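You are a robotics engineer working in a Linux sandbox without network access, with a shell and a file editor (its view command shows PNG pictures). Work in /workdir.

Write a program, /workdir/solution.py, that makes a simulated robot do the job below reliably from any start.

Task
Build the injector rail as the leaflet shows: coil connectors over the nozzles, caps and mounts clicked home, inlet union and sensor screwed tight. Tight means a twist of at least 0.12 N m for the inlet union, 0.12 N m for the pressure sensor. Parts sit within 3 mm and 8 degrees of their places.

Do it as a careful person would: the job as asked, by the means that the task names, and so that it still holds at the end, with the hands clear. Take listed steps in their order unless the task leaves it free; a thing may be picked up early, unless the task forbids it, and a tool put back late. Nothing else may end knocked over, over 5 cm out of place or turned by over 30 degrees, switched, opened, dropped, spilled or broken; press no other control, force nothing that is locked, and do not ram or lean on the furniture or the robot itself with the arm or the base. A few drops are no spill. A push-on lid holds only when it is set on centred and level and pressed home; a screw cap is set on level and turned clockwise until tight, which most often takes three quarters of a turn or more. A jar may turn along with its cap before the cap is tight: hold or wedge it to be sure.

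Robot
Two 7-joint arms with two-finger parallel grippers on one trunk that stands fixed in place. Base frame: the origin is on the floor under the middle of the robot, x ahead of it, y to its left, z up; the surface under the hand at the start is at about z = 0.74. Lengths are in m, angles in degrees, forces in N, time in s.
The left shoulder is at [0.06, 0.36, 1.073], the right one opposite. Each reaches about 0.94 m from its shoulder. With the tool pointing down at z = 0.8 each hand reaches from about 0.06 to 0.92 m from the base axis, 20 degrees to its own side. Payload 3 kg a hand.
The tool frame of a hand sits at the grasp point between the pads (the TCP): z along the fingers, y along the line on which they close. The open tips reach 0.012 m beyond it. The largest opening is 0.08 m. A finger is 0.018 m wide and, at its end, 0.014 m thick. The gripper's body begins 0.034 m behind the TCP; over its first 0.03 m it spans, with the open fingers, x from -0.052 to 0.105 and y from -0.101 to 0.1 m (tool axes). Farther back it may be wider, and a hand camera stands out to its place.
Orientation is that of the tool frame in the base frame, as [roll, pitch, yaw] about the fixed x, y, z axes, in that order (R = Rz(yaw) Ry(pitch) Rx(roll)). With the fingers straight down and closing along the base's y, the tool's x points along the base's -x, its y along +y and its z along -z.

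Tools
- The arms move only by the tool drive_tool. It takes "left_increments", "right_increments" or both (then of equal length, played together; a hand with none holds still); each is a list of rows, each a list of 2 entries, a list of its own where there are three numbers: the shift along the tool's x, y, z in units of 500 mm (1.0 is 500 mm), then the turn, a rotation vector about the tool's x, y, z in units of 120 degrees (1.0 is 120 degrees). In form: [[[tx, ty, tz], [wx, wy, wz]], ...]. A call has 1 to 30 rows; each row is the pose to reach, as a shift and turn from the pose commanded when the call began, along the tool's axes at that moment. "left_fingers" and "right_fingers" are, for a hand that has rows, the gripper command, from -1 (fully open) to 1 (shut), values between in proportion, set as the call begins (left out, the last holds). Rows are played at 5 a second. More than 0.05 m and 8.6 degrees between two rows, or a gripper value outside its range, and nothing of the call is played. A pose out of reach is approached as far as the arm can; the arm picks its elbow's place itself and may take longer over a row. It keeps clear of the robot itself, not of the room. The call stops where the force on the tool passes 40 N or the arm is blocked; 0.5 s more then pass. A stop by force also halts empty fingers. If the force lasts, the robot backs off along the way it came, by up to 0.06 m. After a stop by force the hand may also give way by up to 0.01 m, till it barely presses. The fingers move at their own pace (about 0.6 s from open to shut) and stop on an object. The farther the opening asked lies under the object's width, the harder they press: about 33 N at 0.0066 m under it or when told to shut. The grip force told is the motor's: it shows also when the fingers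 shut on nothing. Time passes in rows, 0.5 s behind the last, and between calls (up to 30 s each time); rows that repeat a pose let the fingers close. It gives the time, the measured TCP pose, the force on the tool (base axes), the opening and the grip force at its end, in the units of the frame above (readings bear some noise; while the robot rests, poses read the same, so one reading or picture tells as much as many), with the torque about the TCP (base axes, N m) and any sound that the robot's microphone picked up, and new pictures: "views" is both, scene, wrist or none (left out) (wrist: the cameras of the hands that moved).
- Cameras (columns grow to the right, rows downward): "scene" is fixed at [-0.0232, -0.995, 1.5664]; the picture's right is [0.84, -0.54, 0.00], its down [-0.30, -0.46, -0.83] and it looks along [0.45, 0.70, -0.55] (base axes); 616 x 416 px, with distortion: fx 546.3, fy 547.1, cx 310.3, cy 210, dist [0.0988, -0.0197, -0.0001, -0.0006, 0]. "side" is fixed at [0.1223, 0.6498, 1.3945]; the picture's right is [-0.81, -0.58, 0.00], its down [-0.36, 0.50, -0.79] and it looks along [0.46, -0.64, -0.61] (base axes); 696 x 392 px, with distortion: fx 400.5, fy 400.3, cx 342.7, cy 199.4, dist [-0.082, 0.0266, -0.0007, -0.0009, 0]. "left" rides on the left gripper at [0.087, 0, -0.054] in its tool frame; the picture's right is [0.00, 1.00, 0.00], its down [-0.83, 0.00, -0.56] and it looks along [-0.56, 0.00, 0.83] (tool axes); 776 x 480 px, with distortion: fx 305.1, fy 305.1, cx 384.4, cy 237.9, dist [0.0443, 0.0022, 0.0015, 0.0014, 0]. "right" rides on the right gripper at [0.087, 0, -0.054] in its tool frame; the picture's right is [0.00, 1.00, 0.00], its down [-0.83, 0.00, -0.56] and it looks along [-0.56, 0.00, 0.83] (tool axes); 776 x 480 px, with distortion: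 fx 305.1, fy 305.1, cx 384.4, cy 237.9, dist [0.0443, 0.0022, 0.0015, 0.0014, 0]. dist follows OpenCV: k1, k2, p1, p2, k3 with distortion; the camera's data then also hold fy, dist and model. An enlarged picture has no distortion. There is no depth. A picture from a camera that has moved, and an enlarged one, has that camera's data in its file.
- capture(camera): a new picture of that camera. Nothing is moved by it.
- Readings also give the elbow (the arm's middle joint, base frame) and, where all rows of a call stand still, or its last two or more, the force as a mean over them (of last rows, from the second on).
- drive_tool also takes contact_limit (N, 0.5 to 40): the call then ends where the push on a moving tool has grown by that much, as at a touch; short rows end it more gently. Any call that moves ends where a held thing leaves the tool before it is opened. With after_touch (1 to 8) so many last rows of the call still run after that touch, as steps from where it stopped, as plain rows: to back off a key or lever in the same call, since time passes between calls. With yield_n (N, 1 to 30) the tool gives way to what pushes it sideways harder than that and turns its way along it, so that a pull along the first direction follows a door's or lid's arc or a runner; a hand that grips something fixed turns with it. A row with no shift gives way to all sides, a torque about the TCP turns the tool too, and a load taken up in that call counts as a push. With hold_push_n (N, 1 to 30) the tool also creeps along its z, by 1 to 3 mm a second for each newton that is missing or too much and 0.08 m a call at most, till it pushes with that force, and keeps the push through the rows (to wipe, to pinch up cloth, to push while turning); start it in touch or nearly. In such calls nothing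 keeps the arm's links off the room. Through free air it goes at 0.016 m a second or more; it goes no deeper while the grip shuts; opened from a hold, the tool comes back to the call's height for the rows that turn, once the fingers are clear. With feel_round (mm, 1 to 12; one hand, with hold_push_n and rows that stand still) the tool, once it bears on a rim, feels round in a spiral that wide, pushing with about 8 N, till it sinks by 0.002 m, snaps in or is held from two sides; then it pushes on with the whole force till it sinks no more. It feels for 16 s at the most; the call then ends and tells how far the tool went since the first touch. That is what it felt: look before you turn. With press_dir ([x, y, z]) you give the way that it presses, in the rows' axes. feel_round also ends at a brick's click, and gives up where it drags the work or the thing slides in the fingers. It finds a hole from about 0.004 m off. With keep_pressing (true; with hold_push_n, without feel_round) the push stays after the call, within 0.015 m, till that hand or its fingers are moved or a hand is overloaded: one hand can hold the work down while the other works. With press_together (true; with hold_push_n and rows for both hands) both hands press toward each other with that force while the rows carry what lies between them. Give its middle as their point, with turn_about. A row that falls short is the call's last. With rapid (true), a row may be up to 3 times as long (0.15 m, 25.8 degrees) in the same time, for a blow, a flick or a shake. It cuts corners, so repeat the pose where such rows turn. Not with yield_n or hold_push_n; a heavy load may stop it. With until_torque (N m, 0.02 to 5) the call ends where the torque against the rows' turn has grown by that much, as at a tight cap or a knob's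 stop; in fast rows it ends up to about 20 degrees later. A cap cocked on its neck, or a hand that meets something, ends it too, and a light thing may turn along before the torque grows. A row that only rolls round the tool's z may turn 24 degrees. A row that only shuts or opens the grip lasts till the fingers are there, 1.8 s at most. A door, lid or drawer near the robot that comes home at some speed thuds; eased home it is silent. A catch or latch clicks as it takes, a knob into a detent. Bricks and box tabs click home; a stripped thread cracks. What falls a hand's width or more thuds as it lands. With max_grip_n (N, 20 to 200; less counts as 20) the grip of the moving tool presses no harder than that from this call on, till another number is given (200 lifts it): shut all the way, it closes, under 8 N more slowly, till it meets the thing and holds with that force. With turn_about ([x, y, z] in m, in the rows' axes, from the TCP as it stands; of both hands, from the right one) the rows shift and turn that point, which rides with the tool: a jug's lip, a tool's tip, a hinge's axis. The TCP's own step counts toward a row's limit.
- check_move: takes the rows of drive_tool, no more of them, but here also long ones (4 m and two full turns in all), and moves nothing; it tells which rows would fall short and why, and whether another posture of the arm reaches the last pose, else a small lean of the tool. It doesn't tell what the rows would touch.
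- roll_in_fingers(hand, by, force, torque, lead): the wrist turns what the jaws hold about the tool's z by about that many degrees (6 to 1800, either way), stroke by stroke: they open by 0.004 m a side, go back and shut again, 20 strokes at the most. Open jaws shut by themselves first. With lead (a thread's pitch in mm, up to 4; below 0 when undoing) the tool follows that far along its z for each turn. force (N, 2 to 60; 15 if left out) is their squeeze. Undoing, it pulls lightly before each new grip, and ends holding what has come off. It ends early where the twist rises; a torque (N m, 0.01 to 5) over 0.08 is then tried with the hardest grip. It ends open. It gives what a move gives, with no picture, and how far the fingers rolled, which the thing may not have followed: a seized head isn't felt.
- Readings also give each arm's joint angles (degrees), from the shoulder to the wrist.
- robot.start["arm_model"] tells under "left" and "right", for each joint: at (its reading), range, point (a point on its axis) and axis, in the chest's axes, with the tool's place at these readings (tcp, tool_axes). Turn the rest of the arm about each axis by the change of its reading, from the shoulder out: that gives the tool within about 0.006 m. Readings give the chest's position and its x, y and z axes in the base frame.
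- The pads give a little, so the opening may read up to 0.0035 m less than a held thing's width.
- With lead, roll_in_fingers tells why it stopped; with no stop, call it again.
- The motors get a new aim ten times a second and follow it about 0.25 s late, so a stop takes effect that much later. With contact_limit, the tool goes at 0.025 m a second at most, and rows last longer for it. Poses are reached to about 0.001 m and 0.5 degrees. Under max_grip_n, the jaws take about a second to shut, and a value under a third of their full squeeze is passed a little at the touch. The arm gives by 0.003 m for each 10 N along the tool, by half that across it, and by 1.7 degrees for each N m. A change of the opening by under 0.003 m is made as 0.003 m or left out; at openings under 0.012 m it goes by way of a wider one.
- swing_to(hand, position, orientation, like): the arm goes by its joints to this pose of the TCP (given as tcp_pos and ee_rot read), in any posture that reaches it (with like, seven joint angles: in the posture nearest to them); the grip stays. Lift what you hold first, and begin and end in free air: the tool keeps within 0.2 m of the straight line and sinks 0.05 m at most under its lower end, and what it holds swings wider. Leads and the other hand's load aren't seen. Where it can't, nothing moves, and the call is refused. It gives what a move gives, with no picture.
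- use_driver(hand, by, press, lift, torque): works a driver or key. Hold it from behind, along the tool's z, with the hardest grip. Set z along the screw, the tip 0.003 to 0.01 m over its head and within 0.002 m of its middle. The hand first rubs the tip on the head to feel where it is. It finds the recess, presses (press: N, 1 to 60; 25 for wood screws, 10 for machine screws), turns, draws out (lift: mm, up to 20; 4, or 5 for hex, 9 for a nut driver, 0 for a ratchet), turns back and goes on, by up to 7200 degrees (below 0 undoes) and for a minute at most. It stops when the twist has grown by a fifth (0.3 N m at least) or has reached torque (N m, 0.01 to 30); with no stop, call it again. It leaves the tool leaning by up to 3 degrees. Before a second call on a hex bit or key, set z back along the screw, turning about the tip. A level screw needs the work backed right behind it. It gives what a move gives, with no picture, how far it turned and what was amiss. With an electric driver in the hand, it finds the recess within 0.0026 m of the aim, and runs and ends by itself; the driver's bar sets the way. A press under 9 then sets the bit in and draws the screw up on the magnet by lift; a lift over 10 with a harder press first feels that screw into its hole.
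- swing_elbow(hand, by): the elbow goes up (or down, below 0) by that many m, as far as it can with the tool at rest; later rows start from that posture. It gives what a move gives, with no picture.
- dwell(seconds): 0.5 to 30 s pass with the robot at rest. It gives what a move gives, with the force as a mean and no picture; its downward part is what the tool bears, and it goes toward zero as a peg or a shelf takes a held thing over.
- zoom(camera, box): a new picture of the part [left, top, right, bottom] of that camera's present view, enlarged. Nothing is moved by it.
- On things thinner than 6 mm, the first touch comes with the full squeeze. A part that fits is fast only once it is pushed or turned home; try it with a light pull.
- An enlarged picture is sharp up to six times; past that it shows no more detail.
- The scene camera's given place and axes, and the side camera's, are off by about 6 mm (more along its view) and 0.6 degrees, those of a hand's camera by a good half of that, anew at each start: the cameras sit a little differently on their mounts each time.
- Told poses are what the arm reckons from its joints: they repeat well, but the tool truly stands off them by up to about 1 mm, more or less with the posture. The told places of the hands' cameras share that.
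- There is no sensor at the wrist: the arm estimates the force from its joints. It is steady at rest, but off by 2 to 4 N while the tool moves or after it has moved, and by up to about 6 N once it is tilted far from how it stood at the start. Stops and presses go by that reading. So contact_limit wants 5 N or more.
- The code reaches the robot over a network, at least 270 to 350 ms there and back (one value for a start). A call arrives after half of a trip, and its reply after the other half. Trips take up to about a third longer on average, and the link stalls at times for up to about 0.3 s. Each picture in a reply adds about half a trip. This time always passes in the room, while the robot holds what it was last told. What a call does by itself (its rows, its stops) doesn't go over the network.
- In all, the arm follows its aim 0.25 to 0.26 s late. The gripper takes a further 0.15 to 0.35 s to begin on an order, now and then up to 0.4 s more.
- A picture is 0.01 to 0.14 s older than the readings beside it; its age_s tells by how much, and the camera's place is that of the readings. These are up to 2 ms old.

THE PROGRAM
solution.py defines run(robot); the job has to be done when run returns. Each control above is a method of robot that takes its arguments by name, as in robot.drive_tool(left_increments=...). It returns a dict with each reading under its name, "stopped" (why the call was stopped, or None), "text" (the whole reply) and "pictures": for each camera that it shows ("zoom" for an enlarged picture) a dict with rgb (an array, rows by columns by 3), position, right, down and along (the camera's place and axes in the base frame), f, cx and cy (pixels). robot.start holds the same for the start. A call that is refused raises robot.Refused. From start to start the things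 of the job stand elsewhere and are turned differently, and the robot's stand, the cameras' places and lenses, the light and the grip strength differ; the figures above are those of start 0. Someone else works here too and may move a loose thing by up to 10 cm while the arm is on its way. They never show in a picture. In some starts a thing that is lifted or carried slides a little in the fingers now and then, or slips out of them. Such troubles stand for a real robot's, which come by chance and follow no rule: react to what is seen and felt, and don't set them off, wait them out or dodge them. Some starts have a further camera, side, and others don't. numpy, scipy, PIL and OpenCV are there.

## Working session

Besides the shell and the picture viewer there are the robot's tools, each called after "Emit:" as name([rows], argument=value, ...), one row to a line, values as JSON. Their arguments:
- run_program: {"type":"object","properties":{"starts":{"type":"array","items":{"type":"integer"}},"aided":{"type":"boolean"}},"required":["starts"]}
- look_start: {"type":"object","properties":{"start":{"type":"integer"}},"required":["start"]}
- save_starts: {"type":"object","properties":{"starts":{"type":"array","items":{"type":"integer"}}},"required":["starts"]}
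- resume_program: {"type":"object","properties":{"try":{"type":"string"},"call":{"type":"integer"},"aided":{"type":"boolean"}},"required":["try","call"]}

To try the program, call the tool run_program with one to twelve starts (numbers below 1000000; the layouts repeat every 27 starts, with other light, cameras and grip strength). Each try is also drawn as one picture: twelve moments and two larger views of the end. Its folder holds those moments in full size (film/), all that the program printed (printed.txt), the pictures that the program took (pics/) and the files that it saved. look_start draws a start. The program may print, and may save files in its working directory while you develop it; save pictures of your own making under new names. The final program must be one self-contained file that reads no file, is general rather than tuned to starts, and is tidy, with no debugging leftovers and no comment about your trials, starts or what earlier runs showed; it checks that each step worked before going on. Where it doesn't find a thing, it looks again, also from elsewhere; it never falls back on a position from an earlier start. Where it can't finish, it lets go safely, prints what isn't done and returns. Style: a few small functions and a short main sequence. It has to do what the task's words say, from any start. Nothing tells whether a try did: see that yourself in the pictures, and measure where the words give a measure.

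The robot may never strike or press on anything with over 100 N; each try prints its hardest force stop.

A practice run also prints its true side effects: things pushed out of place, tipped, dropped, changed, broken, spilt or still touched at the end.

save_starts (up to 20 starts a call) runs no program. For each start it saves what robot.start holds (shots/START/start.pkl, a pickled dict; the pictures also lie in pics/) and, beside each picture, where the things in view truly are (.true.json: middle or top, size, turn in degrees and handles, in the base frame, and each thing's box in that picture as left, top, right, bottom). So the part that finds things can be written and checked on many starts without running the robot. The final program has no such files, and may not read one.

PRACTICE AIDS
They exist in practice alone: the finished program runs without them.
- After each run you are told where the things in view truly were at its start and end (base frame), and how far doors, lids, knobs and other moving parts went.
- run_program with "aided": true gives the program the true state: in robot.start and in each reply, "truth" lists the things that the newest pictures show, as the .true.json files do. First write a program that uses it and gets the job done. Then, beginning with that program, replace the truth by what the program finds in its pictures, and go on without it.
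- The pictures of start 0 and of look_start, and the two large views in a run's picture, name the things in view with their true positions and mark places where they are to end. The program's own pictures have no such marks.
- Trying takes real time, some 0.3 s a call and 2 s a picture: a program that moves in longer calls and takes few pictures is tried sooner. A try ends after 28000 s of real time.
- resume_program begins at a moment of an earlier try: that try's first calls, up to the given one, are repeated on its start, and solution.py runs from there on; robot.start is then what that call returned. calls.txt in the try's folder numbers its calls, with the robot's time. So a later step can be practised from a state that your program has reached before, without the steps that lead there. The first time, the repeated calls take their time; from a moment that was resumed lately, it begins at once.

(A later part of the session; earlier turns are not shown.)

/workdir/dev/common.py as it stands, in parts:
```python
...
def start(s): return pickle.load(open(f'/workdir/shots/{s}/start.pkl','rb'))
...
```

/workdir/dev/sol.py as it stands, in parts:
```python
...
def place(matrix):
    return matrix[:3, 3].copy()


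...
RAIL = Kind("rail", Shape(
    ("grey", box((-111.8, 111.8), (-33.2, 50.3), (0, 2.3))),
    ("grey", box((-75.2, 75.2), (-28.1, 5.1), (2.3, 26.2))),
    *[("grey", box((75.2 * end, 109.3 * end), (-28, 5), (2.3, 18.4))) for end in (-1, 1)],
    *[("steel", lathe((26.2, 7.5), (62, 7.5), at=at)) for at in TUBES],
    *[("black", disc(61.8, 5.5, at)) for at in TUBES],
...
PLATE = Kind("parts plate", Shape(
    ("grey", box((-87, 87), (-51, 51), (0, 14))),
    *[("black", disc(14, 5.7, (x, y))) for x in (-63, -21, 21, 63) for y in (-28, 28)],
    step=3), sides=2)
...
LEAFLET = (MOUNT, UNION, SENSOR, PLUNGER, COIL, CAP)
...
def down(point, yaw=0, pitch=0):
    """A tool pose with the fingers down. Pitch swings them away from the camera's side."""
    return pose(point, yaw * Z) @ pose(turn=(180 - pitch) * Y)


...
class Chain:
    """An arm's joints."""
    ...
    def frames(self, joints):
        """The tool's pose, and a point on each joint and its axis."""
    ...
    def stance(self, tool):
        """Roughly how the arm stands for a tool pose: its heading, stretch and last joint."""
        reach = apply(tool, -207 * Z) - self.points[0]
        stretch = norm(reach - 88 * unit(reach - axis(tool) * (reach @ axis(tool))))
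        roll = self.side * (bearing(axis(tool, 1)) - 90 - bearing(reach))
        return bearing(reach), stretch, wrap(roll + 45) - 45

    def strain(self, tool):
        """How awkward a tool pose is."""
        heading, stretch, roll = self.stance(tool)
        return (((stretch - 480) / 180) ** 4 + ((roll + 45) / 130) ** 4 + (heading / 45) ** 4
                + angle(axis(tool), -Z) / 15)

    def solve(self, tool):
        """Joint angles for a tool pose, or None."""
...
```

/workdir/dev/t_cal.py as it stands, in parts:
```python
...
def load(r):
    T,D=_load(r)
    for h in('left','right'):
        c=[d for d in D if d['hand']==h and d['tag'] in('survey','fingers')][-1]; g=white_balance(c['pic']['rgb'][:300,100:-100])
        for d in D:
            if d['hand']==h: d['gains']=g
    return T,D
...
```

```bash
cd /workdir/dev && cat src/d_arm.py src/e_bench.py
```

```text
# ---------------------------------------------------------------- the arms

TIP = 12.4              # the fingertips beyond the grasp point
CRUISE = TABLE + 135    # the grasp point's height on the way, above all parts


def down(point, yaw=0, pitch=0):
    """A tool pose with the fingers down. Pitch swings them away from the camera's side."""
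    return pose(point, yaw * Z) @ pose(turn=(180 - pitch) * Y)


def raised(tool, height=CRUISE):
    return moved(tool, max(0, height - tool[2, 3]) * Z)


def hand_boxes(opening):
    """The hand in the tool frame as boxes (x, y and z range): fingers, body, camera, wrist."""
    fingers = [((-wide, wide), sorted(side * (opening / 2 + np.array(thick))), long)
               for side in (-1, 1) for wide, thick, long in
               ((9, (0, 15), (-6, TIP)), (10, (0, 20), (-14, -6)), (10.5, (4, 26), (-34, -14)))]
    return np.array(fingers + [((-21, 21), (-102, 102), (-108, -33)), ((-52, 0), (-16, 16), (-85, -45)),
                               ((70, 112), (-25, 25), (-85, -48)), ((0, 80), (-10, 10), (-125, -70)),
                               ((-45, 45), (-45, 45), (-200, -100))])


def hand_corners(opening):
    return np.vstack([box(*ranges) for ranges in hand_boxes(opening)])


@cache
def finger_shape(opening):
    return Shape(*[("black", box(*ranges)) for ranges in hand_boxes(opening)[:7]], step=20)


class Chain:
    """An arm's joints."""

    def __init__(self, model, chest, side):
        self.side, self.rest, self.axes = side, np.array(model["at"]), unit(np.array(model["axis"]))
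        self.points = 1000 * (np.array(model["point"]) + chest)
        self.tool = pose(1000 * (np.array(model["tcp"]) + chest), rotvec(np.array(model["tool_axes"]).T))
        self.low, self.high = (np.array(model["range"]) + (8, -8)).T
        self.low[2:4], self.high[2:4] = (-40, 42), (40, 171)    # elbow up, and never quite straight

    def frames(self, joints):
        """The tool's pose, and a point on each joint and its axis."""
        motion, points, axes = np.eye(4), [], []
        for point, way, turn in zip(self.points, self.axes, joints - self.rest):
            points.append(apply(motion, point))
            axes.append(motion[:3, :3] @ way)
            motion = motion @ pose(point, way * turn) @ pose(-point)
        return motion @ self.tool, np.array(points), np.array(axes)

    def stance(self, tool):
        """Roughly how the arm stands for a tool pose: its heading, stretch and last joint."""
        reach = apply(tool, -207 * Z) - self.points[0]
        stretch = norm(reach - 88 * unit(reach - axis(tool) * (reach @ axis(tool))))
        roll = self.side * (bearing(axis(tool, 1)) - 90 - bearing(reach))
        return bearing(reach), stretch, wrap(roll + 45) - 45

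    def strain(self, tool):
        """How awkward a tool pose is."""
        heading, stretch, roll = self.stance(tool)
        return (((stretch - 480) / 180) ** 4 + ((roll + 45) / 130) ** 4 + (heading / 45) ** 4
                + angle(axis(tool), -Z) / 15)

    def solve(self, tool):
        """Joint angles for a tool pose, or None."""
        heading, stretch, roll = self.stance(tool)
        joints = np.array([-self.side * heading, 15, 0, 120, 0, 45, roll])
        for _ in range(25 if stretch < 725 else 0):
            joints = joints.clip(self.low, self.high)
            now, points, axes = self.frames(joints)
            error = np.append(np.degrees(place(tool) - place(now)) / 300, rotvec(tool @ inv(now)))
            if norm(error) < 0.1:
                return joints
            effect = np.hstack([np.cross(axes, place(now) - points) / 300, axes]).T
            ease = np.where((self.low < joints) & (joints < self.high), (1, 1, 0.2, 1, 1, 1, 1), 0.005)
            step = ease * (effect.T @ np.linalg.solve(effect * ease @ effect.T + 1e-4 * np.eye(6), error))
            joints = joints + step * min(1, 25 / abs(step).max())
        return None

    def balls(self, joints):
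        """Centres and radii of balls that cover the elbow and the wrist."""
        tool, points, axes = self.frames(joints)
        return (np.array([points[3], points[5], points[5] + 75 * axes[5], apply(tool, -130 * Z),
                          apply(tool, -230 * Z)]), np.array([110, 65, 55, 85, 65]))


class Arm:
    """One arm with its hand and camera. What it holds is kept in the tool frame."""

    def __init__(self, robot, name, side):
        self.robot, self.name, self.side = robot, name, side
        self.chain = Chain(robot.start["arm_model"][name], robot.start["chest position"], side)
        self.park = down((380, 350 * side, TABLE + 290))
        self.held, self.heard, self.gains = None, "", 1
        self.read(robot.start)
        self.lens = lens = robot.start["pictures"][name]
        axes = np.column_stack([lens["right"], lens["down"], lens["along"]])
        self.mount = inv(self.tool) @ pose(1000 * np.array(lens["position"]), rotvec(axes))

    def read(self, reply):
        turn = Rotation.from_euler("xyz", reply[f"{self.name}_ee_rot"], degrees=True)
        self.tool = pose(1000 * np.array(reply[f"{self.name}_tcp_pos"]), turn.as_rotvec(degrees=True))
        self.joints = np.array(reply[f"{self.name}_joint angles"])
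        self.opening = 1000 * reply[f"{self.name}_opening"]
        self.heard += str(reply.get("heard", ""))

    def call(self, control, **arguments):
        """Works a control of the robot and tells why it stopped, if it did."""
        opening = self.opening
        try:
            reply = getattr(self.robot, control)(**arguments)
        except self.robot.Refused as refusal:
            raise Setback(f"{control} was refused: {refusal}") from refusal
        self.read(reply)
        if self.held and self.opening < min(3, opening):
            name, self.held = self.held.kind.name, None
            raise Setback(f"the {name} slipped out of the {self.name} hand")
        return reply["stopped"]

    def drive(self, goal, step=30, settle=2, opening=None, **options):
        """Moves the tool in a straight line, by that step in each row."""
        change = inv(self.tool) @ goal
        shift, turn = place(change), rotvec(change)
        count = int(min(max(norm(shift) / step, norm(turn) / 8) + 1, 30 - settle))
        shares = np.minimum(np.arange(1, count + settle + 1) / count, 1)
        options[f"{self.name}_increments"] = [[list(k * shift / 500), list(k * turn / 120)] for k in shares]
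        if opening is not None:
            options[f"{self.name}_fingers"] = float(np.clip(1 - opening / 40, -1, 1))
        return self.call("drive_tool", **options)

    def reach(self, goal, **options):
        """Drives to a pose that has to be reached."""
        stopped = self.drive(goal, **options)
        if norm(place(goal) - place(self.tool)) > 2.5:
            raise Setback(f"the {self.name} hand fell short: {stopped or 'out of reach'}")

    def swing(self, goal, joints):
        turn = Rotation.from_matrix(goal[:3, :3]).as_euler("xyz", degrees=True)
        stopped = self.call("swing_to", hand=self.name, position=list(place(goal) / 1000),
                            orientation=list(turn), like=list(joints))
        if stopped:
            raise Setback(f"the {self.name} arm was stopped: {stopped}")

    def grip(self, opening):
        if opening:
            self.held = None
        self.drive(self.tool, settle=1, opening=opening)

    def zoom(self, frame):
        picture = self.robot.zoom(camera=self.name, box=[round(edge) for edge in frame])["pictures"]["zoom"]
        return View(balanced(picture["rgb"], self.gains), picture["f"], (picture["cx"], picture["cy"]),
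                    self.tool @ self.mount)

    def look(self, point=None, radius=0):
        """The camera's whole view, or the part of it round a point, enlarged."""
        half = centre = whole = np.array(self.lens["rgb"].shape[1::-1]) / 2
        if radius:
            *across, depth = apply(inv(self.tool @ self.mount), point)
            ray = np.array(across) / max(depth, 30)
            pixel = self.lens["f"] * ray * (1 + self.lens.get("dist", [0])[0] * ray @ ray)
            half = whole * np.clip(radius * self.lens["f"] / max(depth, 30) / whole[1], 1 / 6, 1)
            centre = np.clip(pixel + (self.lens["cx"], self.lens["cy"]), half, 2 * whole - half)
        view = self.zoom([*(centre - half), *(centre + half)])
        view.screens = [(finger_shape(round(self.opening)), self.tool)]
        return view

    def calibrate(self):
        """Learns the camera's colour cast from the table and its true place from the open fingers."""
        self.gains = white_balance(self.look().rgb[150:, 100:-100])
        views = [self.zoom(frame) for frame in ([20, 310, 295, 480], [474, 310, 749, 480])]
        score, fingers = Fingers().find([view.seen_from(self.tool) for view in views])
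        if score > 0.5:
            self.mount = inv(fingers) @ self.mount
        return score > 0.5

    def check_grip(self):
        """Measures how the held part sits between the fingers."""
        kind, at = self.held.kind, self.held.at
        view = self.look(apply(self.tool, self.held.middle), kind.shape.radius + 10).seen_from(self.tool)
        ray = unit(self.held.middle - view.eye)
        guesses = [pose(depth * ray, turn * Y) @ at @ pose(turn=roll * Z)
                   for depth in (0, -3, 3, -6, 6) for turn in (0, -8, 8, -16, 16, -25, 25)
                   for roll in ((0, -20, 20) if kind is UNION else (0,))]
        score, self.held.at = fit(view, kind.shape, guesses, 10, (2, 1, 2, 2, 4, 2), ray)
        if score < 0.42:
            raise Setback(f"the {kind.name} cannot be made out in the {self.name} hand")


# ---------------------------------------------------------------- what is where

class Table:
    """A map of the table top: where it ends, and where tall things stand along its far side."""

    CELL = 2
    xs, ys = np.arange(150, 1000, CELL), np.arange(-800, 900, CELL)
    grid = np.dstack([*np.meshgrid(xs, ys, indexing="ij"), np.full((len(xs), len(ys)), TABLE)])

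    def __init__(self):
        self.votes = np.zeros(self.grid.shape[:2])
        self.near, self.right, self.left = 330, -480, 480
        self.far = np.full(len(self.ys), 700)

    def flatten(self, view, image):
        """A picture's values laid onto the map."""
        pixels = np.float32(view.project(self.grid))
        return cv2.remap(np.float32(image), pixels[..., 0], pixels[..., 1], cv2.INTER_LINEAR)

    def learn(self, view, things):
        """Adds a view to the map. Where known things lie, there is table too."""
        smooth = view.tensor[..., 0] + view.tensor[..., 2] < 150
        votes = np.where((view.colours["wood"] > 0.5) & smooth, 1, -1) * view.clear()
        self.votes += self.flatten(view, votes) * unit(view.eye - self.grid)[..., 2] ** 6
        covered = np.zeros(self.votes.shape, np.uint8)
        for thing in things:
            cells = ((thing.cloud - self.grid[0, 0]) / self.CELL)[:, 1::-1].astype(np.int32)
            cv2.fillConvexPoly(covered, cv2.convexHull(cells), 1)
        other = (self.votes <= 0) & ~ndimage.maximum_filter(covered > 0, 25)
        beside = self.ys[other[(350 < self.xs) & (self.xs < 750)].mean(0) > 0.85]
        self.right = beside[beside < -380].max(initial=self.ys[0])
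        self.left = beside[beside > 480].min(initial=self.ys[-1])
        before = self.xs[other[:, abs(self.ys) < 400].mean(1) > 0.85]
        self.near = before[before < 330].max(initial=self.xs[0])
        tall = ndimage.grey_opening(other, (5, 50)) & (self.xs > 700)[:, None]
        tall[-1] = True
        self.far = ndimage.grey_opening(self.xs[tall.argmax(0)], 50)

    def room(self, points):
        """How far points are from a wall that may rise beside the table, or from the tall things."""
        x, y, z = np.moveaxis(points, -1, 0)
        far = np.interp(y.clip(self.right + 30, self.left - 30), self.ys, self.far)
        return np.minimum.reduce([y - self.right + 25, self.left + 25 - y, far + (z - TABLE) / 6 - x])

    def holds(self, points, margin):
        x, y, _ = np.moveaxis(points, -1, 0)
        return np.minimum.reduce([self.room(points), x - self.near, y - self.right, self.left - y]) > margin


class Bench:
    """The arms and all that is known of the table."""

    def __init__(self, robot):
        self.arms = [Arm(robot, "left", 1), Arm(robot, "right", -1)]
        self.table = Table()
        self.loose = []
        self.seats = [Seat(kind, spot) for kind in LEAFLET for spot in kind.spots]

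    def other(self, arm):
        return self.arms[arm is self.arms[0]]

    def all(self, kind):
        return [thing for thing in self.loose if thing.kind is kind]

    @property
    def rail(self):
        if not self.all(RAIL):
            raise Setback("the rail is not where it was")
        return self.all(RAIL)[0]

    def seated(self, seat):
        return Thing(seat.kind, self.rail.at @ pose((*seat.spot, seat.kind.home)))

    def things(self, but=None):
        fitted = [self.seated(seat) for seat in self.seats
                  if seat.filled and seat is not but and self.all(RAIL)]
        return [thing for thing in self.loose if thing is not but] + fitted

    def cloud(self, point, but=None):
        """Points on all things near a point."""
        points = np.vstack([np.zeros((0, 3))] + [thing.cloud for thing in self.things(but)])
        return points[norm((points - point)[:, :2], axis=1) < 170]

    def look(self, arm, point=None, radius=0, but=None):
        """A view that knows which things may hide others in it."""
        view = arm.look(point, radius)
        held = [Thing(arm.held.kind, arm.tool @ arm.held.at)] if arm.held else []
        view.screens += [(thing.kind.shape, thing.at) for thing in self.things(but) + held
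                         if view.shows(thing.cloud[::20]).any()]
        return view


def peaks(image, least, spacing):
    """The places of a map's highest values. The caller may blank more of it meanwhile."""
    while image.max() > least:
        point = Table.grid[np.unravel_index(image.argmax(), image.shape)]
        image[norm(Table.grid - point, axis=2) < spacing] = 0
        yield point


def standing_out(view, thing):
    """The share of bare table just outside a thing's outline."""
    distance = cv2.distanceTransform(1 - view.silhouette(thing.kind.shape, thing.at), cv2.DIST_L2, 3)
    halo = abs(distance / view.scale(thing.middle) - 3) < 2
    return view.colours["wood"][halo].mean() if halo.any() else 0


def identify(view, point, kinds=LEAFLET, reach=20, level=TABLE):
    """The part that a view shows near a point, or None."""
    offsets = view.project(point) - np.moveaxis(np.indices(view.size), 0, -1)
    near = norm(offsets, axis=2).T < reach * view.scale(point)
    best, found = 0, None
    for kind in kinds:
        if kind.colour and view.colours[kind.colour][near].sum() < 40 * view.scale(point) ** 2:
            continue
        for rest in kind.rests:
            slack = (2, 2, 0.8, 4, 4, 6) if kind.sides and 0 < rest[0] < 180 else (2, 2, 0.7, 0.4, 0.4, 6)
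            score, at = fit(view, kind.shape, resting(kind, rest, point, level), reach, slack)
            rating = score + 0.3 * standing_out(view, Thing(kind, at)) + 0.02 * (rest == kind.rests[0])
            if score > 0.55 and rating > best:
                best, found = rating, Thing(kind, at)
    return found


def follow(bench, arm, thing, point, radius):
    """Measures the rail or the plate anew, round a point. Tells whether it is still there."""
    view = bench.look(arm, point, radius, but=thing)
    guesses = [moved(grounded(thing.kind, thing.at), turn=turn * Z) for turn in (0, -3, 3, -6, 6)]
    guesses = [pose(place(at) * (1, 1, 0) + TABLE * Z, bearing(axis(at, 0)) * Z) for at in guesses]
    score, at = fit(view, thing.kind.shape, guesses, 12, (2, 2, 0.7, 0.2, 0.2, 2))
    if score > 0.45:
        thing.at = at
    return score > 0.45


def find_large(bench, arm, view):
    """Looks for the rail and the plate, as far as their places are not known."""
    for kind in (PLATE, RAIL):
        if bench.all(kind):
            continue
        wood, clear = view.colours["wood"], view.clear()
        filled = ndimage.uniform_filter(bench.table.flatten(view, (1 - wood) * clear), 35)
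        bare = ndimage.uniform_filter(bench.table.flatten(view, wood * clear), 130)
        fits = [fit(view, kind.shape, resting(kind, (0, 0), point), 70, (2, 2, 0.7, 0.2, 0.2, 2))
                for point in itertools.islice(peaks((filled > 0.8) * (filled + bare), 1.2, 70), 6)]
        score, at = max(fits, key=lambda entry: entry[0], default=(0, None))
        if score > 0.52 and view.shows(apply(at, kind.shape.cloud)).mean() > 0.6:
            bench.loose.append(Thing(kind, at))
            view.screens += [(thing.kind.shape, thing.at) for thing in bench.things()
                             if norm(thing.middle - place(at)) < 120]


def forget_moved(bench, view):
    """Forgets things where the view shows bare table."""
    for thing in list(bench.loose):
        points = apply(thing.at, thing.kind.shape.face(apply(inv(thing.at), view.eye), 300)[0])
        seen = view.shows(points + 3 * unit(view.eye - points))
        if seen.mean() > 0.5 and norm(thing.middle - view.eye) < 420:
            columns, rows = view.project(points[seen]).astype(int).T
            if view.colours["wood"][rows, columns].mean() > (0.6 if thing.kind.spots else 0.2):
                bench.loose.remove(thing)
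                view.screens = [screen for screen in view.screens if screen[1] is not thing.at]


def find_parts(bench, arm, view):
    """Takes a closer look at whatever lies on the table unexplained."""
    table = bench.table
    steep = unit(view.eye - table.grid)[..., 2] > 0.6
    clear = ndimage.minimum_filter(table.flatten(view, view.clear()), 5) * steep * table.holds(table.grid, 6)
    odd = ndimage.gaussian_filter(clear * table.flatten(view, view.odd()), 2)
    for spot in itertools.islice(peaks(odd, 0.4, 20), 25):
        point = view.onto(view.project(spot), (TABLE + 12) * Z)
        found = identify(bench.look(arm, point, 45), point)
        if found:
            bench.loose = [thing for thing in bench.loose
                           if not thing.kind.spots or norm(thing.middle - found.middle) > 14] + [found]
            covered = table.flatten(view, view.silhouette(found.kind.shape, found.at))
            odd[ndimage.maximum_filter(covered, 9) > 0] = 0


def scan(bench, arm, mapping=False):
    """Brings all that this arm's camera shows up to date."""
    view = bench.look(arm)
    forget_moved(bench, view)
    find_large(bench, arm, view)
    if mapping:
        bench.table.learn(view, bench.all(RAIL) + bench.all(PLATE))
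    find_parts(bench, arm, view)
```

```bash
cd /workdir/dev && cat common.py t_cal.py t_fit.py t4.py t6.py build.sh mont.py; cat x1.py
```

```text
import json,pickle,glob,numpy as np
def truth(s):
    out=[]
    for f in glob.glob(f'/workdir/shots/{s}/pics/*.true.json'):
        for t in json.load(open(f))['things']:
            if not any(t['name']==o['name'] and t.get('centre')==o.get('centre') for o in out): out.append(t)
    return out
def start(s): return pickle.load(open(f'/workdir/shots/{s}/start.pkl','rb'))
import cv2
def load(run,f='data.pkl'):
    T,D=pickle.load(open(f'/workdir/runs/{run}/{f}','rb'))
    for d in D:
        if 'pic' in d: d['pic']['rgb']=cv2.imdecode(d['pic']['rgb'],1)
    return T,D
from mont import mont
def show(ims,cols=2,w=776,out='m'): mont([np.ascontiguousarray(i[...,::-1]) for i in ims],f'/workdir/dev/{out}.png',cols,w,int(w*ims[0].shape[0]/ims[0].shape[1]))
from common import *
import ba,os,time
from sol import *
np.set_printoptions(precision=2,suppress=True,linewidth=150)
def gains(rgb):
    g=WOOD/np.median(rgb[:260,150:-150].reshape(-1,3),0); return g/g[1]
_load=load
def load(r):
    T,D=_load(r)
    for h in('left','right'):
        c=[d for d in D if d['hand']==h and d['tag'] in('survey','fingers')][-1]; g=white_balance(c['pic']['rgb'][:300,100:-100])
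        for d in D:
            if d['hand']==h: d['gains']=g
    return T,D
def u8(v): return np.clip(v.rgb,0,255).astype(np.uint8)
def mk(d,M,tool=True):
    p=d['pic']; T=ba.camT(p)@inv(ba.TOLD[d['hand']]) if tool else np.eye(4)
    return View(balanced(p['rgb'],d.get('gains',1)),p['f'],(p['cx'],p['cy']),T@M)
if __name__=='__main__':
  C={}
  for r in sorted(r for r in os.listdir('../runs') if r[:3] in('006','007')):
    T,D=load(r); o=''
    for h in('right','left'):
        vs=[mk(d,ba.TOLD[h],0) for d in D if d['tag']=='finger' and d['hand']==h][-2:]
        t=time.time(); s,F=Fingers().find(vs); C[r,h]=inv(F)@ba.TOLD[h]
        o+=f' {s:.2f} {place(F)} {rotvec(F)}'
    print(r,o)
  print(time.time()-t)
  pickle.dump(C,open('cal.pkl','wb'))
from t_cal import *
import sys
C=pickle.load(open('cal.pkl','rb'))
SH={'rail body':RAIL,'rail':RAIL,'plunger':PLUNGER,'injector coil':COIL,'rubber mount':MOUNT,'inlet union':UNION,'pressure sensor':SENSOR,'coil cap':CAP,'parts plate':PLATE}
def draw(v,sh,at,col=(0,255,0),im=None):
    im=u8(v) if im is None else im
    for u in v.outline(sh,at)[1]: cv2.circle(im,tuple((u*16).round().astype(int)),16,col,-1,cv2.LINE_AA,4)
    return im
def crop(v,im,sh,at,k=1.25):
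    m=apply(at,sh.middle); u=v.project(m); r=sh.radius*v.scale(m)*k
    s=200/r; return cv2.warpAffine(im,np.array([[s,0,200-s*u[0]],[0,s,200-s*u[1]]]),(400,400),flags=cv2.INTER_CUBIC)
from t_fit import *
ims=[]
GX,GY=np.arange(200,1000,5),np.arange(-800,900,5)
G=np.stack([*np.meshgrid(GX,GY,indexing='ij'),np.full((len(GX),len(GY)),TABLE)],-1)
for r in sorted(r for r in os.listdir('../runs') if r[:3]=='007'):
    T,D=load(r); V=np.zeros(G.shape[:2]); W=V+1e-9; I=np.zeros(G.shape)
    for d in D:
        if d['tag']!='survey': continue
        v=mk(d,C[r,d['hand']]); U=np.float32(v.project(G))
        w=np.float32((v.colours['wood']>.5)&(v.tensor[...,0]+v.tensor[...,2]<150))*2-1; w[315:]=0
        a=cv2.remap(w,U[...,0],U[...,1],cv2.INTER_NEAREST); k=unit(v.eye-G)[...,2]**6
        V+=a*k; W+=abs(a)*k; I+=cv2.remap(v.rgb,U[...,0],U[...,1],cv2.INTER_LINEAR)*(abs(a)*k)[...,None]
    im=np.clip(I/W[...,None],0,255); im[V<=0]=im[V<=0]*.6+[0,0,100]; ims.append(im.astype(np.uint8)[::-1,::-1])
show(ims,3,660)
from t_fit import *
import sol
L=[]; f0=sol.fit
def f(view,shape,g,*a):
    r=f0(view,shape,g,*a); k=[k for k in LEAFLET if k.shape is shape][0]; L.append((round(r[0]+.3*standing_out(view,Thing(k,r[1])),2),round(r[0],2),k.name,round(angle(axis(g[0]),Z)))); return r
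sol.fit=f
S={};rng=np.random.default_rng(0); t0=time.time(); n=0
for r in sorted(r for r in os.listdir('../runs') if r[:3]=='007')[int(sys.argv[1])::2]:
    T,D=load(r)
    for d in D:
        if 'thing' not in d or not SH[d['tag']].spots: continue
        v=mk(d,C[r,d['hand']]); c=np.array(d['thing']['centre'])*1000; L.clear(); n+=1
        t=identify(v,c+[*rng.normal(0,5,2),0]); L.sort(reverse=True); k=SH[d['tag']]
        good=[l for l in L if l[2]==k.name and abs(l[3]-d['thing']['tilt'])<15] or [(0,0)]; bad=[l for l in L if l not in good]
        e=norm((t.middle-c)[:2]) if t else 99
        S.setdefault(k.name,[]).append((good[0][1],good[0][0]-bad[0][0],e,max(b[1] for b in bad)))
        if not t or t.kind is not k or e>2.5 or good[0][0]-bad[0][0]<.05: print(r,d['tag'],c,round(e,1),[tuple(map(str,l)) for l in L[:3]])
for k,v in S.items(): print(k,len(v),np.min(v,0),np.median(v,0),np.max(v,0))
print((time.time()-t0)/n)
#!/bin/bash
cd /workdir/dev; cat src/[a-y]_*.py > sol.py
import sys,cv2,numpy as np
def mont(files,out,cols=2,w=776,h=480):
    ims=[cv2.resize(cv2.imread(f) if isinstance(f,str) else f,(w,h),interpolation=cv2.INTER_AREA) for f in files]
    while len(ims)%cols: ims.append(ims[0]*0)
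    cv2.imwrite(out,np.vstack([np.hstack(ims[i:i+cols]) for i in range(0,len(ims),cols)]))
if __name__=='__main__':
    c=int(sys.argv[1]); w=int(sys.argv[2])
    mont(sys.argv[3:],'/workdir/dev/m.png',c,w,int(w*480/776))

import time
np.set_printoptions(precision=1,suppress=True,linewidth=170)
SH={'rail body':RAIL,'plunger':PLUNGER,'injector coil':COIL,'rubber mount':MOUNT,'inlet union':UNION,'pressure sensor':SENSOR,'coil cap':CAP}
def down(p,yaw=0,pitch=0): return pose(p,yaw*Z)@pose(turn=(180-pitch)*Y)
def rests(sh):
    if sh in(MOUNT,SENSOR): R=[pose(turn=90*X)]
    elif sh is UNION: R=[pose(turn=100.5*X)@pose(turn=30*Z)]
    else: R=[np.eye(4)]
    out=[]
    for r in R:
        m=apply(r,sh.middle); out.append(moved(r,(-m[0],-m[1],TABLE-apply(r,sh.corners)[:,2].min()-1.5*(sh is UNION))))
    return out
def guesses(sh,p):
    st={PLUNGER:360,CAP:360,RAIL:4,PLATE:4}.get(sh,10)
    return [pose((p[0],p[1],0),y*Z)@r for r in rests(sh) for y in range(0,360,st)]
N=[0]
def snap(v,*items,tag=''):
    im=v.rgb.copy()
    for sh,at in items:
        for u in v.outline(sh,at)[1]: cv2.circle(im,tuple((u*16).round().astype(int)),12,(0,255,0),-1,cv2.LINE_AA,4)
    N[0]+=1; cv2.imwrite(f'v{N[0]:03d}{tag}.jpg',im[...,::-1])
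    import pickle; pickle.dump((v.rgb,v.focal,v.centre,v.camera,[at for _,at in items]),open(f'v{N[0]:03d}{tag}.pkl','wb'))
def jaws(op):
    g=op/2
    return Shape(*[("black",P*[1,s,1]) for s in(-1,1) for P in(box((-9,9),(g,g+15),(-6,12.4)),np.vstack([box((-9,9),(g+8,g+15),(-6,)),box((-10.5,10.5),(g+12,g+26),(-22,-34))]))],step=6)
class Arm:
    def __init__(s,robot,name):
        s.robot=robot; s.name=name; s.side=1 if name=='left' else -1; s.read(robot.start); s.yaw=0
        p=robot.start['pictures'][name]; T=np.eye(4); T[:3,:3]=Rotation.from_matrix(np.column_stack([p['right'],p['down'],p['along']])).as_matrix(); T[:3,3]=np.array(p['position'])*1000
        s.mount=inv(s.tcp)@T; s.lens=p
    def read(s,o):
        n=s.name; s.o=o; s.tcp=pose(np.array(o[n+'_tcp_pos'])*1000,Rotation.from_euler('xyz',o[n+'_ee_rot'],degrees=True).as_rotvec(degrees=True)); s.op=o[n+'_opening']*1000
    def st(s,tag):
        o=s.o;h=s.name
        print(tag,h[0],'t',o['clock'],place(s.tcp)-TABLE*Z,o[h+'_ee_rot'],'F',o[h+'_contact_force'],'M',o[h+'_moment'],'op',round(s.op,1),o[h+'_finger_force'],'stop',o['stopped'],[l for l in o['text'].split('\n') if not l.startswith(('left_','right_','chest','clock','left joints','right joints'))])
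    def drive(s,goal,op=None,step=45,hold=2,**kw):
        D=inv(s.tcp)@goal; d,w=place(D),rotvec(D); n=int(max(1,np.ceil(norm(d)/step),np.ceil(norm(w)/8)))
        rows=[[list(d*k/n/500),list(w*k/n/120)] for k in range(1,n+1)]; rows+=[rows[-1]]*hold
        a={s.name+'_increments':rows}
        if op is not None: a[s.name+'_fingers']=1-op/40
        s.read(s.robot.drive_tool(**a,**kw))
    def go(s,goal,op=None):
        az=bearing(place(goal)-[60,360*s.side,0]); c=az-45*s.side; yaw=c+wrap(bearing(axis(goal,1))-90-c)
        z=max(860,goal[2,3])
        if s.tcp[2,3]<855: s.drive(moved(s.tcp,(860-s.tcp[2,3])*Z),hold=0)
        hi=moved(goal,(z-goal[2,3])*Z)
        if abs(yaw-s.yaw)>160: s.drive(down((place(hi)+place(s.tcp))/2,(yaw+s.yaw)/2),hold=0)
        s.yaw=yaw; s.drive(hi,op)
        if z>goal[2,3]: s.drive(goal,step=25)
    def zoom(s,box,tool=False):
        p=s.robot.zoom(camera=s.name,box=[int(round(x)) for x in box])['pictures']['zoom']
        return View(p['rgb'],p['f'],(p['cx'],p['cy']),s.mount if tool else s.tcp@s.mount)
    def look(s,c,r):
        q=apply(inv(s.tcp@s.mount),c); u=q[:2]/q[2]*310+[384,238]; hw=np.array([388,240])/np.clip(240/(r/q[2]*310),1,6); u=np.clip(u,hw,[776,480]-hw)
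        v=s.zoom([*(u-hw),*(u+hw)]); v.screens=[(jaws(s.op),s.tcp)]; return v
    def cal(s):
        s.go(down((400,250*s.side,900),0,-30))
        sc,F=Fingers().find([s.zoom(b,1) for b in([20,310,295,480],[474,310,749,480])]); s.mount=inv(F)@s.mount; print('cal',sc); s.park()
    def park(s): s.go(down((380,400*s.side,980)))
    def find(s,sh,c):
        s.go(down((c[0]+10,c[1],870)),op=80); v=s.look(c,sh.radius+12)
        sc,at=fit(v,sh,guesses(sh,c),12,(2,2,.7,.3,.3,5)); print('found',sc); return at
    def inhand(s,sh,G):
        at=s.tcp@G; v=s.look(apply(at,sh.middle),sh.radius+6)
        sc,a2=fit(v,sh,[at],4,(1.5,1.5,1.5,3,3,3),axis(v.camera)); snap(v,(sh,a2),tag='hand'); G2=inv(s.tcp)@a2
        print('inhand',round(sc,2),place(G2)-place(G),rotvec(G2@inv(G))); return G2
    def pick(s,sh,at,g,w):
        s.go(moved(g,45*Z),op=w+14); s.drive(g,step=15); s.drive(s.tcp,op=0,hold=1); s.st('shut'); G=inv(s.tcp)@at
        s.drive(moved(s.tcp,100*Z),step=30); s.st('lift'); G[1,3]=0 if sh is not COIL else G[1,3]; return s.inhand(sh,G)
    def hover(s,sh,G,rail,xy,z,turn):
        for k in range(2):
            tgt=rail@pose((*xy,z+6)); g=down((0,0,0),bearing(axis(rail,0))+turn)
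            cur=g@G; g=pose(turn=np.degrees(np.cross(axis(cur),Z)))@g; g=moved(g,place(tgt)-place(g@G))
            if k: print('corr',place(g)-place(s.tcp)); s.drive(g); print('left',place(g)-place(s.tcp)); break
            s.go(g); G=s.inhand(sh,G)
            v=s.look(place(tgt),60); v.screens.append((sh,s.tcp@G)); sc,r2=fit(v,RAIL,[rail],8,(2,2,.7,.2,.2,2)); snap(v,(RAIL,r2),tag='rail'); print('rail',round(sc,2),place(r2)-place(rail),rotvec(r2@inv(rail))); rail=r2
        return g,G,rail
def run(robot):
    T=robot.start['truth']; R,L=Arm(robot,'right'),Arm(robot,'left')
    P=lambda n:[np.array(t['centre'])*1000 for t in T if t['name']==n]
    R.cal(); L.cal(); rail=L.find(RAIL,P('rail body')[0]); L.park()
    for sh,c,xy,z,gz,tz,w,dep in[(SENSOR,P('pressure sensor')[0],PORTS[1],27.3,10,34,23,7),(UNION,P('inlet union')[0],PORTS[0],27.3,10,33,20,7)]:
        at=R.find(sh,c); p=apply(at,(0,0,gz)); p[2]=TABLE+14.5
        G=R.pick(sh,at,down(p,bearing(axis(at))),w)
        R.go(down((500,0,980),90,45)); G=R.inhand(sh,G); at=R.tcp@G
        tk=down(apply(at,(0,0,tz)),-90,angle(axis(at),Z))
        L.go(tk@pose(-90*Z),op=w+16); L.drive(tk@pose(-25*Z),step=20)
        v=L.look(apply(at,sh.middle),32); v.screens.append((jaws(R.op),R.tcp)); sc,a2=fit(v,sh,[at],6,(2,2,2,1,1,1),axis(v.camera)); snap(v,(sh,a2),tag='take'); print('taker sees',round(sc,2),place(a2)-place(at))
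        tk=moved(tk,place(a2)-place(at)); L.drive(tk,step=5,contact_limit=6); L.st('at'); L.drive(L.tcp,op=0,hold=1); L.st('shut'); G=inv(L.tcp)@a2; G[1,3]=0
        R.read(L.o); R.st('giver'); R.drive(R.tcp,op=w+16,hold=1); R.drive(R.tcp@pose(-60*Z),step=20); R.park(); L.read(R.o); G=L.inhand(sh,G)
        g,G,rail=L.hover(sh,G,rail,xy,z,90 if sh is not MOUNT else 0)
        L.drive(moved(g,-(6+dep+2)*Z),step=2,contact_limit=8); L.st('touch'); print('depth',z-apply(inv(rail)@L.tcp@G,(0,0,0))[2])
        if sh is MOUNT:
            L.drive(L.tcp,hold=6,hold_push_n=28); L.st('press'); print('depth',z-apply(inv(rail)@L.tcp@G,(0,0,0))[2]); G=L.inhand(sh,G); print('depth',z-apply(inv(rail)@L.tcp@G,(0,0,0))[2])
            L.drive(L.tcp,op=w+10,hold=1)
        else:
            for k in range(3):
                L.read(robot.roll_in_fingers(hand='left',by=900,force=20,torque=0.18,lead=1.5)); L.st('roll'); print('depth',z-apply(inv(rail)@L.tcp@G,(0,0,0))[2])
                G=L.inhand(sh,G); print('depth',z-apply(inv(rail)@L.tcp@G,(0,0,0))[2])
                if 'twist' in L.o['text'] or 'tight' in L.o['text']: break
        L.drive(moved(L.tcp,60*Z),step=20); v=L.look(apply(rail,(*xy,z)),70); snap(v,(sh,rail@pose((*xy,z-dep))),(RAIL,rail),tag='done'); L.park()
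    for A,sh,c,gz,w,dep in[(R,PLUNGER,P('plunger')[0],31,10,17),(L,COIL,P('injector coil')[2],25,40,36),(L,CAP,P('coil cap')[1],15,22,8)]:
        at=A.find(sh,c)
        G=A.pick(sh,at,down(apply(at,(0,-5.7*(sh is COIL),gz)),bearing(axis(at,0))),w)
        xy,z=TUBES[1],62
        g,G,rail=A.hover(sh,G,rail,xy,z,0)
        A.drive(moved(g,-(6+dep+2*(sh is not PLUNGER))*Z),step=2,contact_limit=8); A.st('touch'); print('depth',z-apply(inv(rail)@A.tcp@G,(0,0,0))[2])
        if sh is CAP:
            A.drive(A.tcp,hold=6,hold_push_n=28); A.st('press'); print('depth',z-apply(inv(rail)@A.tcp@G,(0,0,0))[2])
        G=A.inhand(sh,G); print('depth',z-apply(inv(rail)@A.tcp@G,(0,0,0))[2])
        A.drive(A.tcp,op=w+10,hold=1); A.st('open')
        A.drive(moved(A.tcp,40*Z),step=20); v=A.look(apply(rail,(*xy,z)),40); snap(v,(RAIL,rail),tag='done'); A.park()
```

View /workdir/start0/pics/000_scene.png

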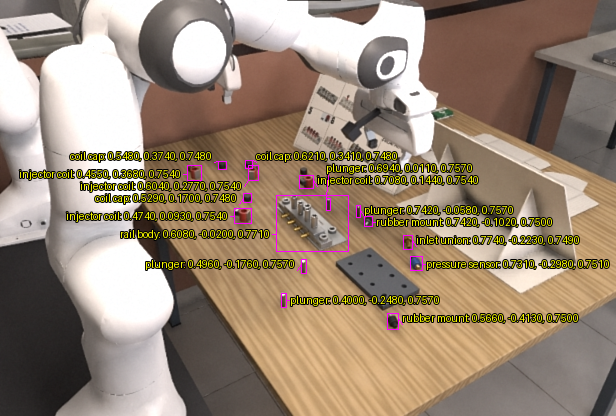

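```bash
cd /workdir && ls runs/007_start111 runs/007_start111/pics | head -60; cat runs/009_start0/calls.txt | head -80; ls shots/0 shots/0/pics
```

```text
runs/007_start111:
calls.txt
data.pkl
film
film.png
pics
printed.txt
solution.py

runs/007_start111/pics:
000_left.json
000_left.png
000_right.json
000_right.png
000_scene.json
000_scene.png
000_side.json
000_side.png
005_zoom.json
005_zoom.png
007_zoom.json
007_zoom.png
008_zoom.json
008_zoom.png
011_zoom.json
011_zoom.png
012_zoom.json
012_zoom.png
013_zoom.json
013_zoom.png
014_zoom.json
014_zoom.png
016_zoom.json
016_zoom.png
017_zoom.json
017_zoom.png
019_zoom.json
019_zoom.png
020_zoom.json
020_zoom.png
021_zoom.json
021_zoom.png
023_zoom.json
023_zoom.png
024_zoom.json
024_zoom.png
027_zoom.json
027_zoom.png
029_zoom.json
029_zoom.png
030_zoom.json
030_zoom.png
034_zoom.json
034_zoom.png
036_zoom.json
036_zoom.png
037_zoom.json
037_zoom.png
040_zoom.json
040_zoom.png
1 2.6 s drive_tool
2 3.1 s zoom
3 3.6 s zoom
4 6.2 s drive_tool
5 8.2 s drive_tool
6 8.6 s zoom
7 9.1 s zoom
8 11.6 s drive_tool
9 15.2 s drive_tool
10 15.6 s zoom
11 20.9 s drive_tool
12 24.0 s drive_tool
13 24.4 s zoom
14 27.8 s drive_tool
15 29.8 s drive_tool
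16 31.7 s drive_tool
17 33.4 s drive_tool
18 35.4 s drive_tool
19 35.8 s zoom
20 39.2 s drive_tool
21 39.5 s zoom
22 43.7 s drive_tool
23 45.8 s drive_tool
24 46.2 s zoom
25 48.8 s drive_tool
26 50.7 s drive_tool
27 52.5 s drive_tool
28 54.4 s drive_tool
29 58.3 s drive_tool
30 58.7 s zoom
31 62.8 s drive_tool
32 64.6 s drive_tool
33 65.0 s zoom
34 65.6 s zoom
35 67.5 s drive_tool
36 70.1 s drive_tool
37 122.0 s roll_in_fingers
38 122.3 s zoom
39 149.4 s roll_in_fingers
40 149.9 s zoom
41 152.2 s drive_tool
42 152.6 s zoom
43 158.1 s drive_tool
44 161.5 s drive_tool
45 161.9 s zoom
46 166.1 s drive_tool
47 169.7 s drive_tool
48 170.7 s drive_tool
49 171.8 s drive_tool
50 173.5 s drive_tool
51 175.6 s drive_tool
52 176.1 s zoom
53 181.1 s drive_tool
54 181.4 s zoom
55 185.8 s drive_tool
56 187.9 s drive_tool
57 188.4 s zoom
58 191.1 s drive_tool
59 192.8 s drive_tool
60 194.6 s drive_tool
61 196.6 s drive_tool
62 200.5 s drive_tool
63 200.9 s zoom
64 204.9 s drive_tool
65 206.8 s drive_tool
66 207.1 s zoom
67 207.7 s zoom
68 209.6 s drive_tool
69 212.5 s drive_tool
70 215.0 s roll_in_fingers
71 215.4 s zoom
72 218.1 s roll_in_fingers
73 218.4 s zoom
74 221.1 s roll_in_fingers
75 221.5 s zoom
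76 223.6 s drive_tool
77 223.9 s zoom
78 225.2 s drive_tool
79 228.3 s drive_tool
80 230.5 s drive_tool
shots/0:
pics
start.pkl

shots/0/pics:
000_left.json
000_left.png
000_left.true.json
000_right.json
000_right.png
000_right.true.json
000_scene.json
000_scene.png
000_scene.true.json
000_side.json
000_side.png
000_side.true.json
```

```bash
cd /workdir && grep -h -i "snap" runs/008_start0/printed.txt runs/009_start0/printed.txt | head -3 | cut -c1-700; grep -h "^roll\|^touch\|^depth\|^press" runs/009_start0/printed.txt | cut -c1-600; python - <<'E'
import pickle
s=pickle.load(open('/workdir/shots/0/start.pkl','rb'))
print(s.keys()); print(s['arm_model']['left']); print({k:v for k,v in s['pictures']['left'].items() if k!='rgb'})
E
```

```text
press l t 72.7 [646.   41.4  33.4] [179.3, 0.6, 88.0] F [-7.3, 4.4, 28.4] M [-0.13, 0.24, 0.13] op 19.1 32.6 stop None ['heard: snap']
press l t 325.8 [597.   -2.5  70.4] [179.6, 0.3, 87.5] F [-9.5, 5.1, 28.9] M [0.12, 0.1, 0.12] op 20.9 33.1 stop None ['heard: snap']
touch l t 70.1 [ 593.4 -115.9   59. ] [179.9, 0.0, 178.1] F [1.2, -1.8, 0.2] M [0.17, 0.05, 0.18] op 21.2 32.9 stop stopped in row 8 (left hand): the force on the tool changed by as much as was asked; the commanded pose now lies on the row's line, as far along as the tool got ["stopped in row 8 (left hand): the force on the tool changed by as much as was asked; the commanded pose now lies on the row's line, as far along as the tool got"]
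depth 2.6517674831179257
roll l t 122.0 [ 593.1 -115.7   56.5] [-179.5, 0.4, -2.7] F [1.7, -1.4, 0.1] M [0.09, 0.05, 0.11] op 34.6 0.0 stop None ['fingers rolled: 900.0', 'strokes: 6']
depth 5.144348693895825
depth 5.931308743485221
roll l t 149.4 [ 592.4 -114.9   55.7] [-179.2, -0.4, 27.2] F [0.7, -0.8, -1.2] M [0.05, -0.19, 0.11] op 34.6 0.1 stop the twist at the wrist rose to the torque asked for ['fingers rolled: 186.0', 'strokes: 3', 'stopped: the twist at the wrist rose to the torque asked for']
depth 6.714319446808741
depth 6.636185459690413
touch l t 212.5 [602.2  85.   49. ] [-162.9, 0.6, 177.9] F [2.1, 0.1, -1.0] M [-0.19, 0.19, 0.23] op 0.0 26.2 stop None []
depth 8.276286445595776
roll l t 215.0 [602.2  85.   49. ] [-162.9, 0.6, 177.9] F [2.0, -0.2, -1.2] M [-0.17, 0.18, 0.23] op 0.0 25.2 stop the jaws are shut, and hold nothing ['fingers rolled: 0.0', 'strokes: 0', 'stopped: the jaws are shut, and hold nothing']
depth 8.276286445595776
depth 5.08858702823154
roll l t 218.1 [602.2  85.   49. ] [-162.9, 0.6, 177.9] F [2.2, -0.1, -1.2] M [-0.19, 0.19, 0.23] op 0.0 25.8 stop the jaws are shut, and hold nothing ['fingers rolled: 0.0', 'strokes: 0', 'stopped: the jaws are shut, and hold nothing']
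depth 5.08858702823154
depth 5.242317719775034
roll l t 221.1 [602.2  85.   49. ] [-162.9, 0.6, 177.9] F [1.9, 0.2, -0.9] M [-0.2, 0.18, 0.26] op 0.0 26.1 stop the jaws are shut, and hold nothing ['fingers rolled: 0.0', 'strokes: 0', 'stopped: the jaws are shut, and hold nothing']
depth 5.242317719775034
depth 5.265522193343315
touch r t 253.6 [596.2  -3.4  75.6] [180.0, -0.3, 87.6] F [-2.3, -0.9, 0.4] M [-0.03, -0.22, 0.12] op 9.0 32.6 stop None []
depth 16.575606524087362
depth 16.24302838624037
touch l t 289.1 [582.2   8.8  91.5] [179.5, 0.7, 87.8] F [1.3, -0.2, -0.9] M [-0.08, 0.06, 0.03] op 39.6 33.3 stop stopped in row 4 (left hand): the force on the tool changed by as much as was asked; the commanded pose now lies on the row's line, as far along as the tool got ["stopped in row 4 (left hand): the force on the tool changed by as much as was asked; the commanded pose now lies on the row's line, as far along as the tool got"]
depth -5.734834435159797
depth -5.717582891385888
touch l t 323.5 [596.6  -2.6  71.6] [179.7, 0.1, 87.5] F [2.2, 0.4, 0.6] M [0.04, 0.07, 0.13] op 20.9 32.8 stop stopped in row 10 (left hand): the force on the tool changed by as much as was asked; the commanded pose now lies on the row's line, as far along as the tool got ["stopped in row 10 (left hand): the force on the tool changed by as much as was asked; the commanded pose now lies on the row's line, as far along as the tool got"]
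depth 4.9582542707140504
press l t 325.8 [597.   -2.5  70.4] [179.6, 0.3, 87.5] F [-9.5, 5.1, 28.9] M [0.12, 0.1, 0.12] op 20.9 33.1 stop None ['heard: snap']
depth 6.159828491535976
depth 6.110885884773381
dict_keys(['stopped', 'text', 'clock', 'left_tcp_pos', 'left_ee_rot', 'left_contact_force', 'left_moment', 'left_opening', 'left_finger_force', 'left_joint angles', 'left_elbow', 'right_tcp_pos', 'right_ee_rot', 'right_contact_force', 'right_moment', 'right_opening', 'right_finger_force', 'right_joint angles', 'right_elbow', 'chest position', 'chest axes', 'pictures', 'arm_model'])
{'at': [10.69, -14.97, 8.18, 138.0, 2.49, 56.85, 17.21], 'range': [[-164.0, 164.0], [-99.0, 99.0], [-164.0, 164.0], [6.0, 174.0], [-164.0, 164.0], [-33.0, 179.0], [-209.0, 119.0]], 'point': [[0.06, 0.36, 0.0], [0.06, 0.36, 0.0], [-0.0202, 0.3751, 0.3053], [0.0551, 0.349, 0.3264], [0.4042, 0.237, 0.1853], [0.4042, 0.237, 0.1853], [0.4882, 0.2109, 0.0783]], 'axis': [[0.0, 0.0, -1.0], [0.1856, 0.9826, 0.0], [0.2538, -0.0479, -0.9661], [0.3188, 0.9471, 0.0368], [-0.7996, 0.2479, 0.5469], [0.2964, 0.9551, 0.0004], [0.0001, -0.0004, 1.0]], 'slides': [False, False, False, False, False, False, False], 'tcp': [0.4882, 0.211, -0.0217], 'tool_axes': [[-1.0, 0.0005, 0.0001], [0.0005, 1.0, 0.0004], [-0.0001, 0.0004, -1.0]]}
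{'position': array([0.4013, 0.2121, 1.1043]), 'right': array([8.e-04, 1.e+00, 7.e-04]), 'down': array([ 0.828 , -0.001 ,  0.5608]), 'along': array([ 5.608e-01,  2.000e-04, -8.280e-01]), 'f': 305.1, 'cx': 384.4, 'cy': 237.9, 'fy': 305.1, 'dist': array([0.0443, 0.0022, 0.0015, 0.0014, 0.    ]), 'model': 'radial', 'age_s': 0.103}
```

```bash
cd /workdir/dev && cat > t7.py <<'E'
from common import *
from sol import *
import time
np.set_printoptions(precision=1,suppress=True,linewidth=150)
s=start(0)
for n,sd in(('left',1),('right',-1)):
    c=Chain(s['arm_model'][n],s['chest position'],sd)
    print(place(c.frames(np.array(s[n+'_joint angles']))[0]),s[n+'_tcp_pos'],c.low,c.high)
    for T in [down((380,350*sd,1030)),down((400,250*sd,900),0,-30),down((500,0,875),-90*sd,45),down((400,0,875),-90*sd,45),down((600,0,875),-90*sd,45),down((760,0,800)),down((780,0,800)),down((800,0,800),-26*sd,25),down((340,360*sd,755)),down((500,0,760),170),down((500,0,760),90),down((500,0,760),-90)]:
        t=time.time(); j=c.solve(T); print(place(T),j,np.array(c.stance(T)),round(c.strain(T),1),round((time.time()-t)*1000,1))
for k in (RAIL,PLATE)+LEAFLET: print(k.name,len(k.shape.cloud),len(k.shape.edges))
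E
OMP_NUM_THREADS=1 python t7.py
```

```text
[ 487.9  210.6 1051.3] [0.4882, 0.2108, 1.0511] [-156.  -91.  -40.   42. -156.  -25. -201.] [156.  91.  40. 171. 156. 171. 111.]
[ 380.  350. 1030.] [  1.8 -39.6  -0.  161.3  -0.   58.2   1.8] [ -1.8 284.4   1.8] 1.4 4.4
[400. 250. 900.] [ 13.6   1.3   1.  143.    7.9  65.    9.3] [-13.9 383.2  13.9] 2.1 1.5
[500.   0. 875.] [  25.2   19.     9.5  129.4   84.6   33.3 -131.5] [-25.9 411.8 -64.1] 3.1 1.7
[400.   0. 875.] [  34.9    9.7    7.8  142.7  100.1   30.8 -140.1] [-32.1 329.3 -57.9] 3.8 2.3
[600.   0. 875.] [  19.1   29.7    9.8  113.1   70.3   36.8 -121.8] [-21.6 500.5 -68.4] 3.1 1.9
[760.   0. 800.] [27.2 66.8 -0.  52.2 -0.  60.9 27.2] [-27.2 702.2  27.2] 2.6 1.6
[780.   0. 800.] None [-26.5 720.   26.5] 3.4 6.1
[800.   0. 800.] [25.9 61.7  0.  71.   0.  22.3 -0.1] [-25.9 667.   -0.1] 3.0 1.4
[340. 360. 755.] None [  0.  221.8  -0. ] 4.3 7.2
[500.   0. 760.] [  39.3   35.    -0.   121.    -0.    24.  -150.7] [ -39.3  492.  -150.7] 1.0 1.1
[500.   0. 760.] [ 60.9  37.5 -19.6 119.8  26.8  26.9 110.9] [-39.3 492.  129.3] 3.8 1.3
[500.   0. 760.] [ 39.3  35.   -0.  121.   -0.   24.  -50.7] [-39.3 492.  -50.7] 0.6 1.1
[ 636.7 -265.4 1058.4] [0.6367, -0.2655, 1.058] [-156.  -91.  -40.   42. -156.  -25. -201.] [156.  91.  40. 171. 156. 171. 111.]
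[ 380. -350. 1030.] [  1.8 -39.6  -0.  161.3  -0.   58.2   1.8] [  1.8 284.4   1.8] 1.4 1.8
[ 400. -250.  900.] [ 13.6   1.3   1.  143.    8.   65.    9.3] [ 14.  383.3  14. ] 2.1 1.1
[500.   0. 875.] [  25.3   19.1    9.5  129.3   84.6   33.2 -131.4] [ 25.9 412.  -64.1] 3.1 1.6
[400.   0. 875.] [  34.9    9.7    7.8  142.7  100.1   30.8 -140. ] [ 32.2 329.5 -57.8] 3.7 1.8
[600.   0. 875.] [  19.2   29.7    9.8  113.    70.3   36.8 -121.7] [ 21.6 500.6 -68.4] 3.1 1.5
[760.   0. 800.] [27.2 66.9  0.  52.1 -0.  61.  27.2] [ 27.2 702.4  27.2] 2.6 1.3
[780.   0. 800.] None [ 26.6 720.2  26.6] 3.4 6.0
[800.   0. 800.] [25.9 61.7  0.  70.9  0.  22.4 -0.1] [ 25.9 667.2  -0.1] 3.0 1.3
[ 340. -360.  755.] None [  0.  221.8   0. ] 4.3 6.0
[500.   0. 760.] [  39.3   35.     0.   120.9   -0.    24.  -130.7] [  39.3  492.2 -130.7] 0.8 1.0
[500.   0. 760.] [ 39.3  35.    0.  120.9  -0.   24.  -50.7] [ 39.3 492.2 -50.7] 0.6 1.1
[500.   0. 760.] [ 61.   37.5 -19.6 119.8  26.9  26.9 110.9] [ 39.3 492.2 129.3] 3.8 1.3
rail 3501 4236
parts plate 1769 644
rubber mount 630 976
inlet union 502 970
pressure sensor 700 1248
plunger 341 928
coil 1002 1208
cap 435 544
```

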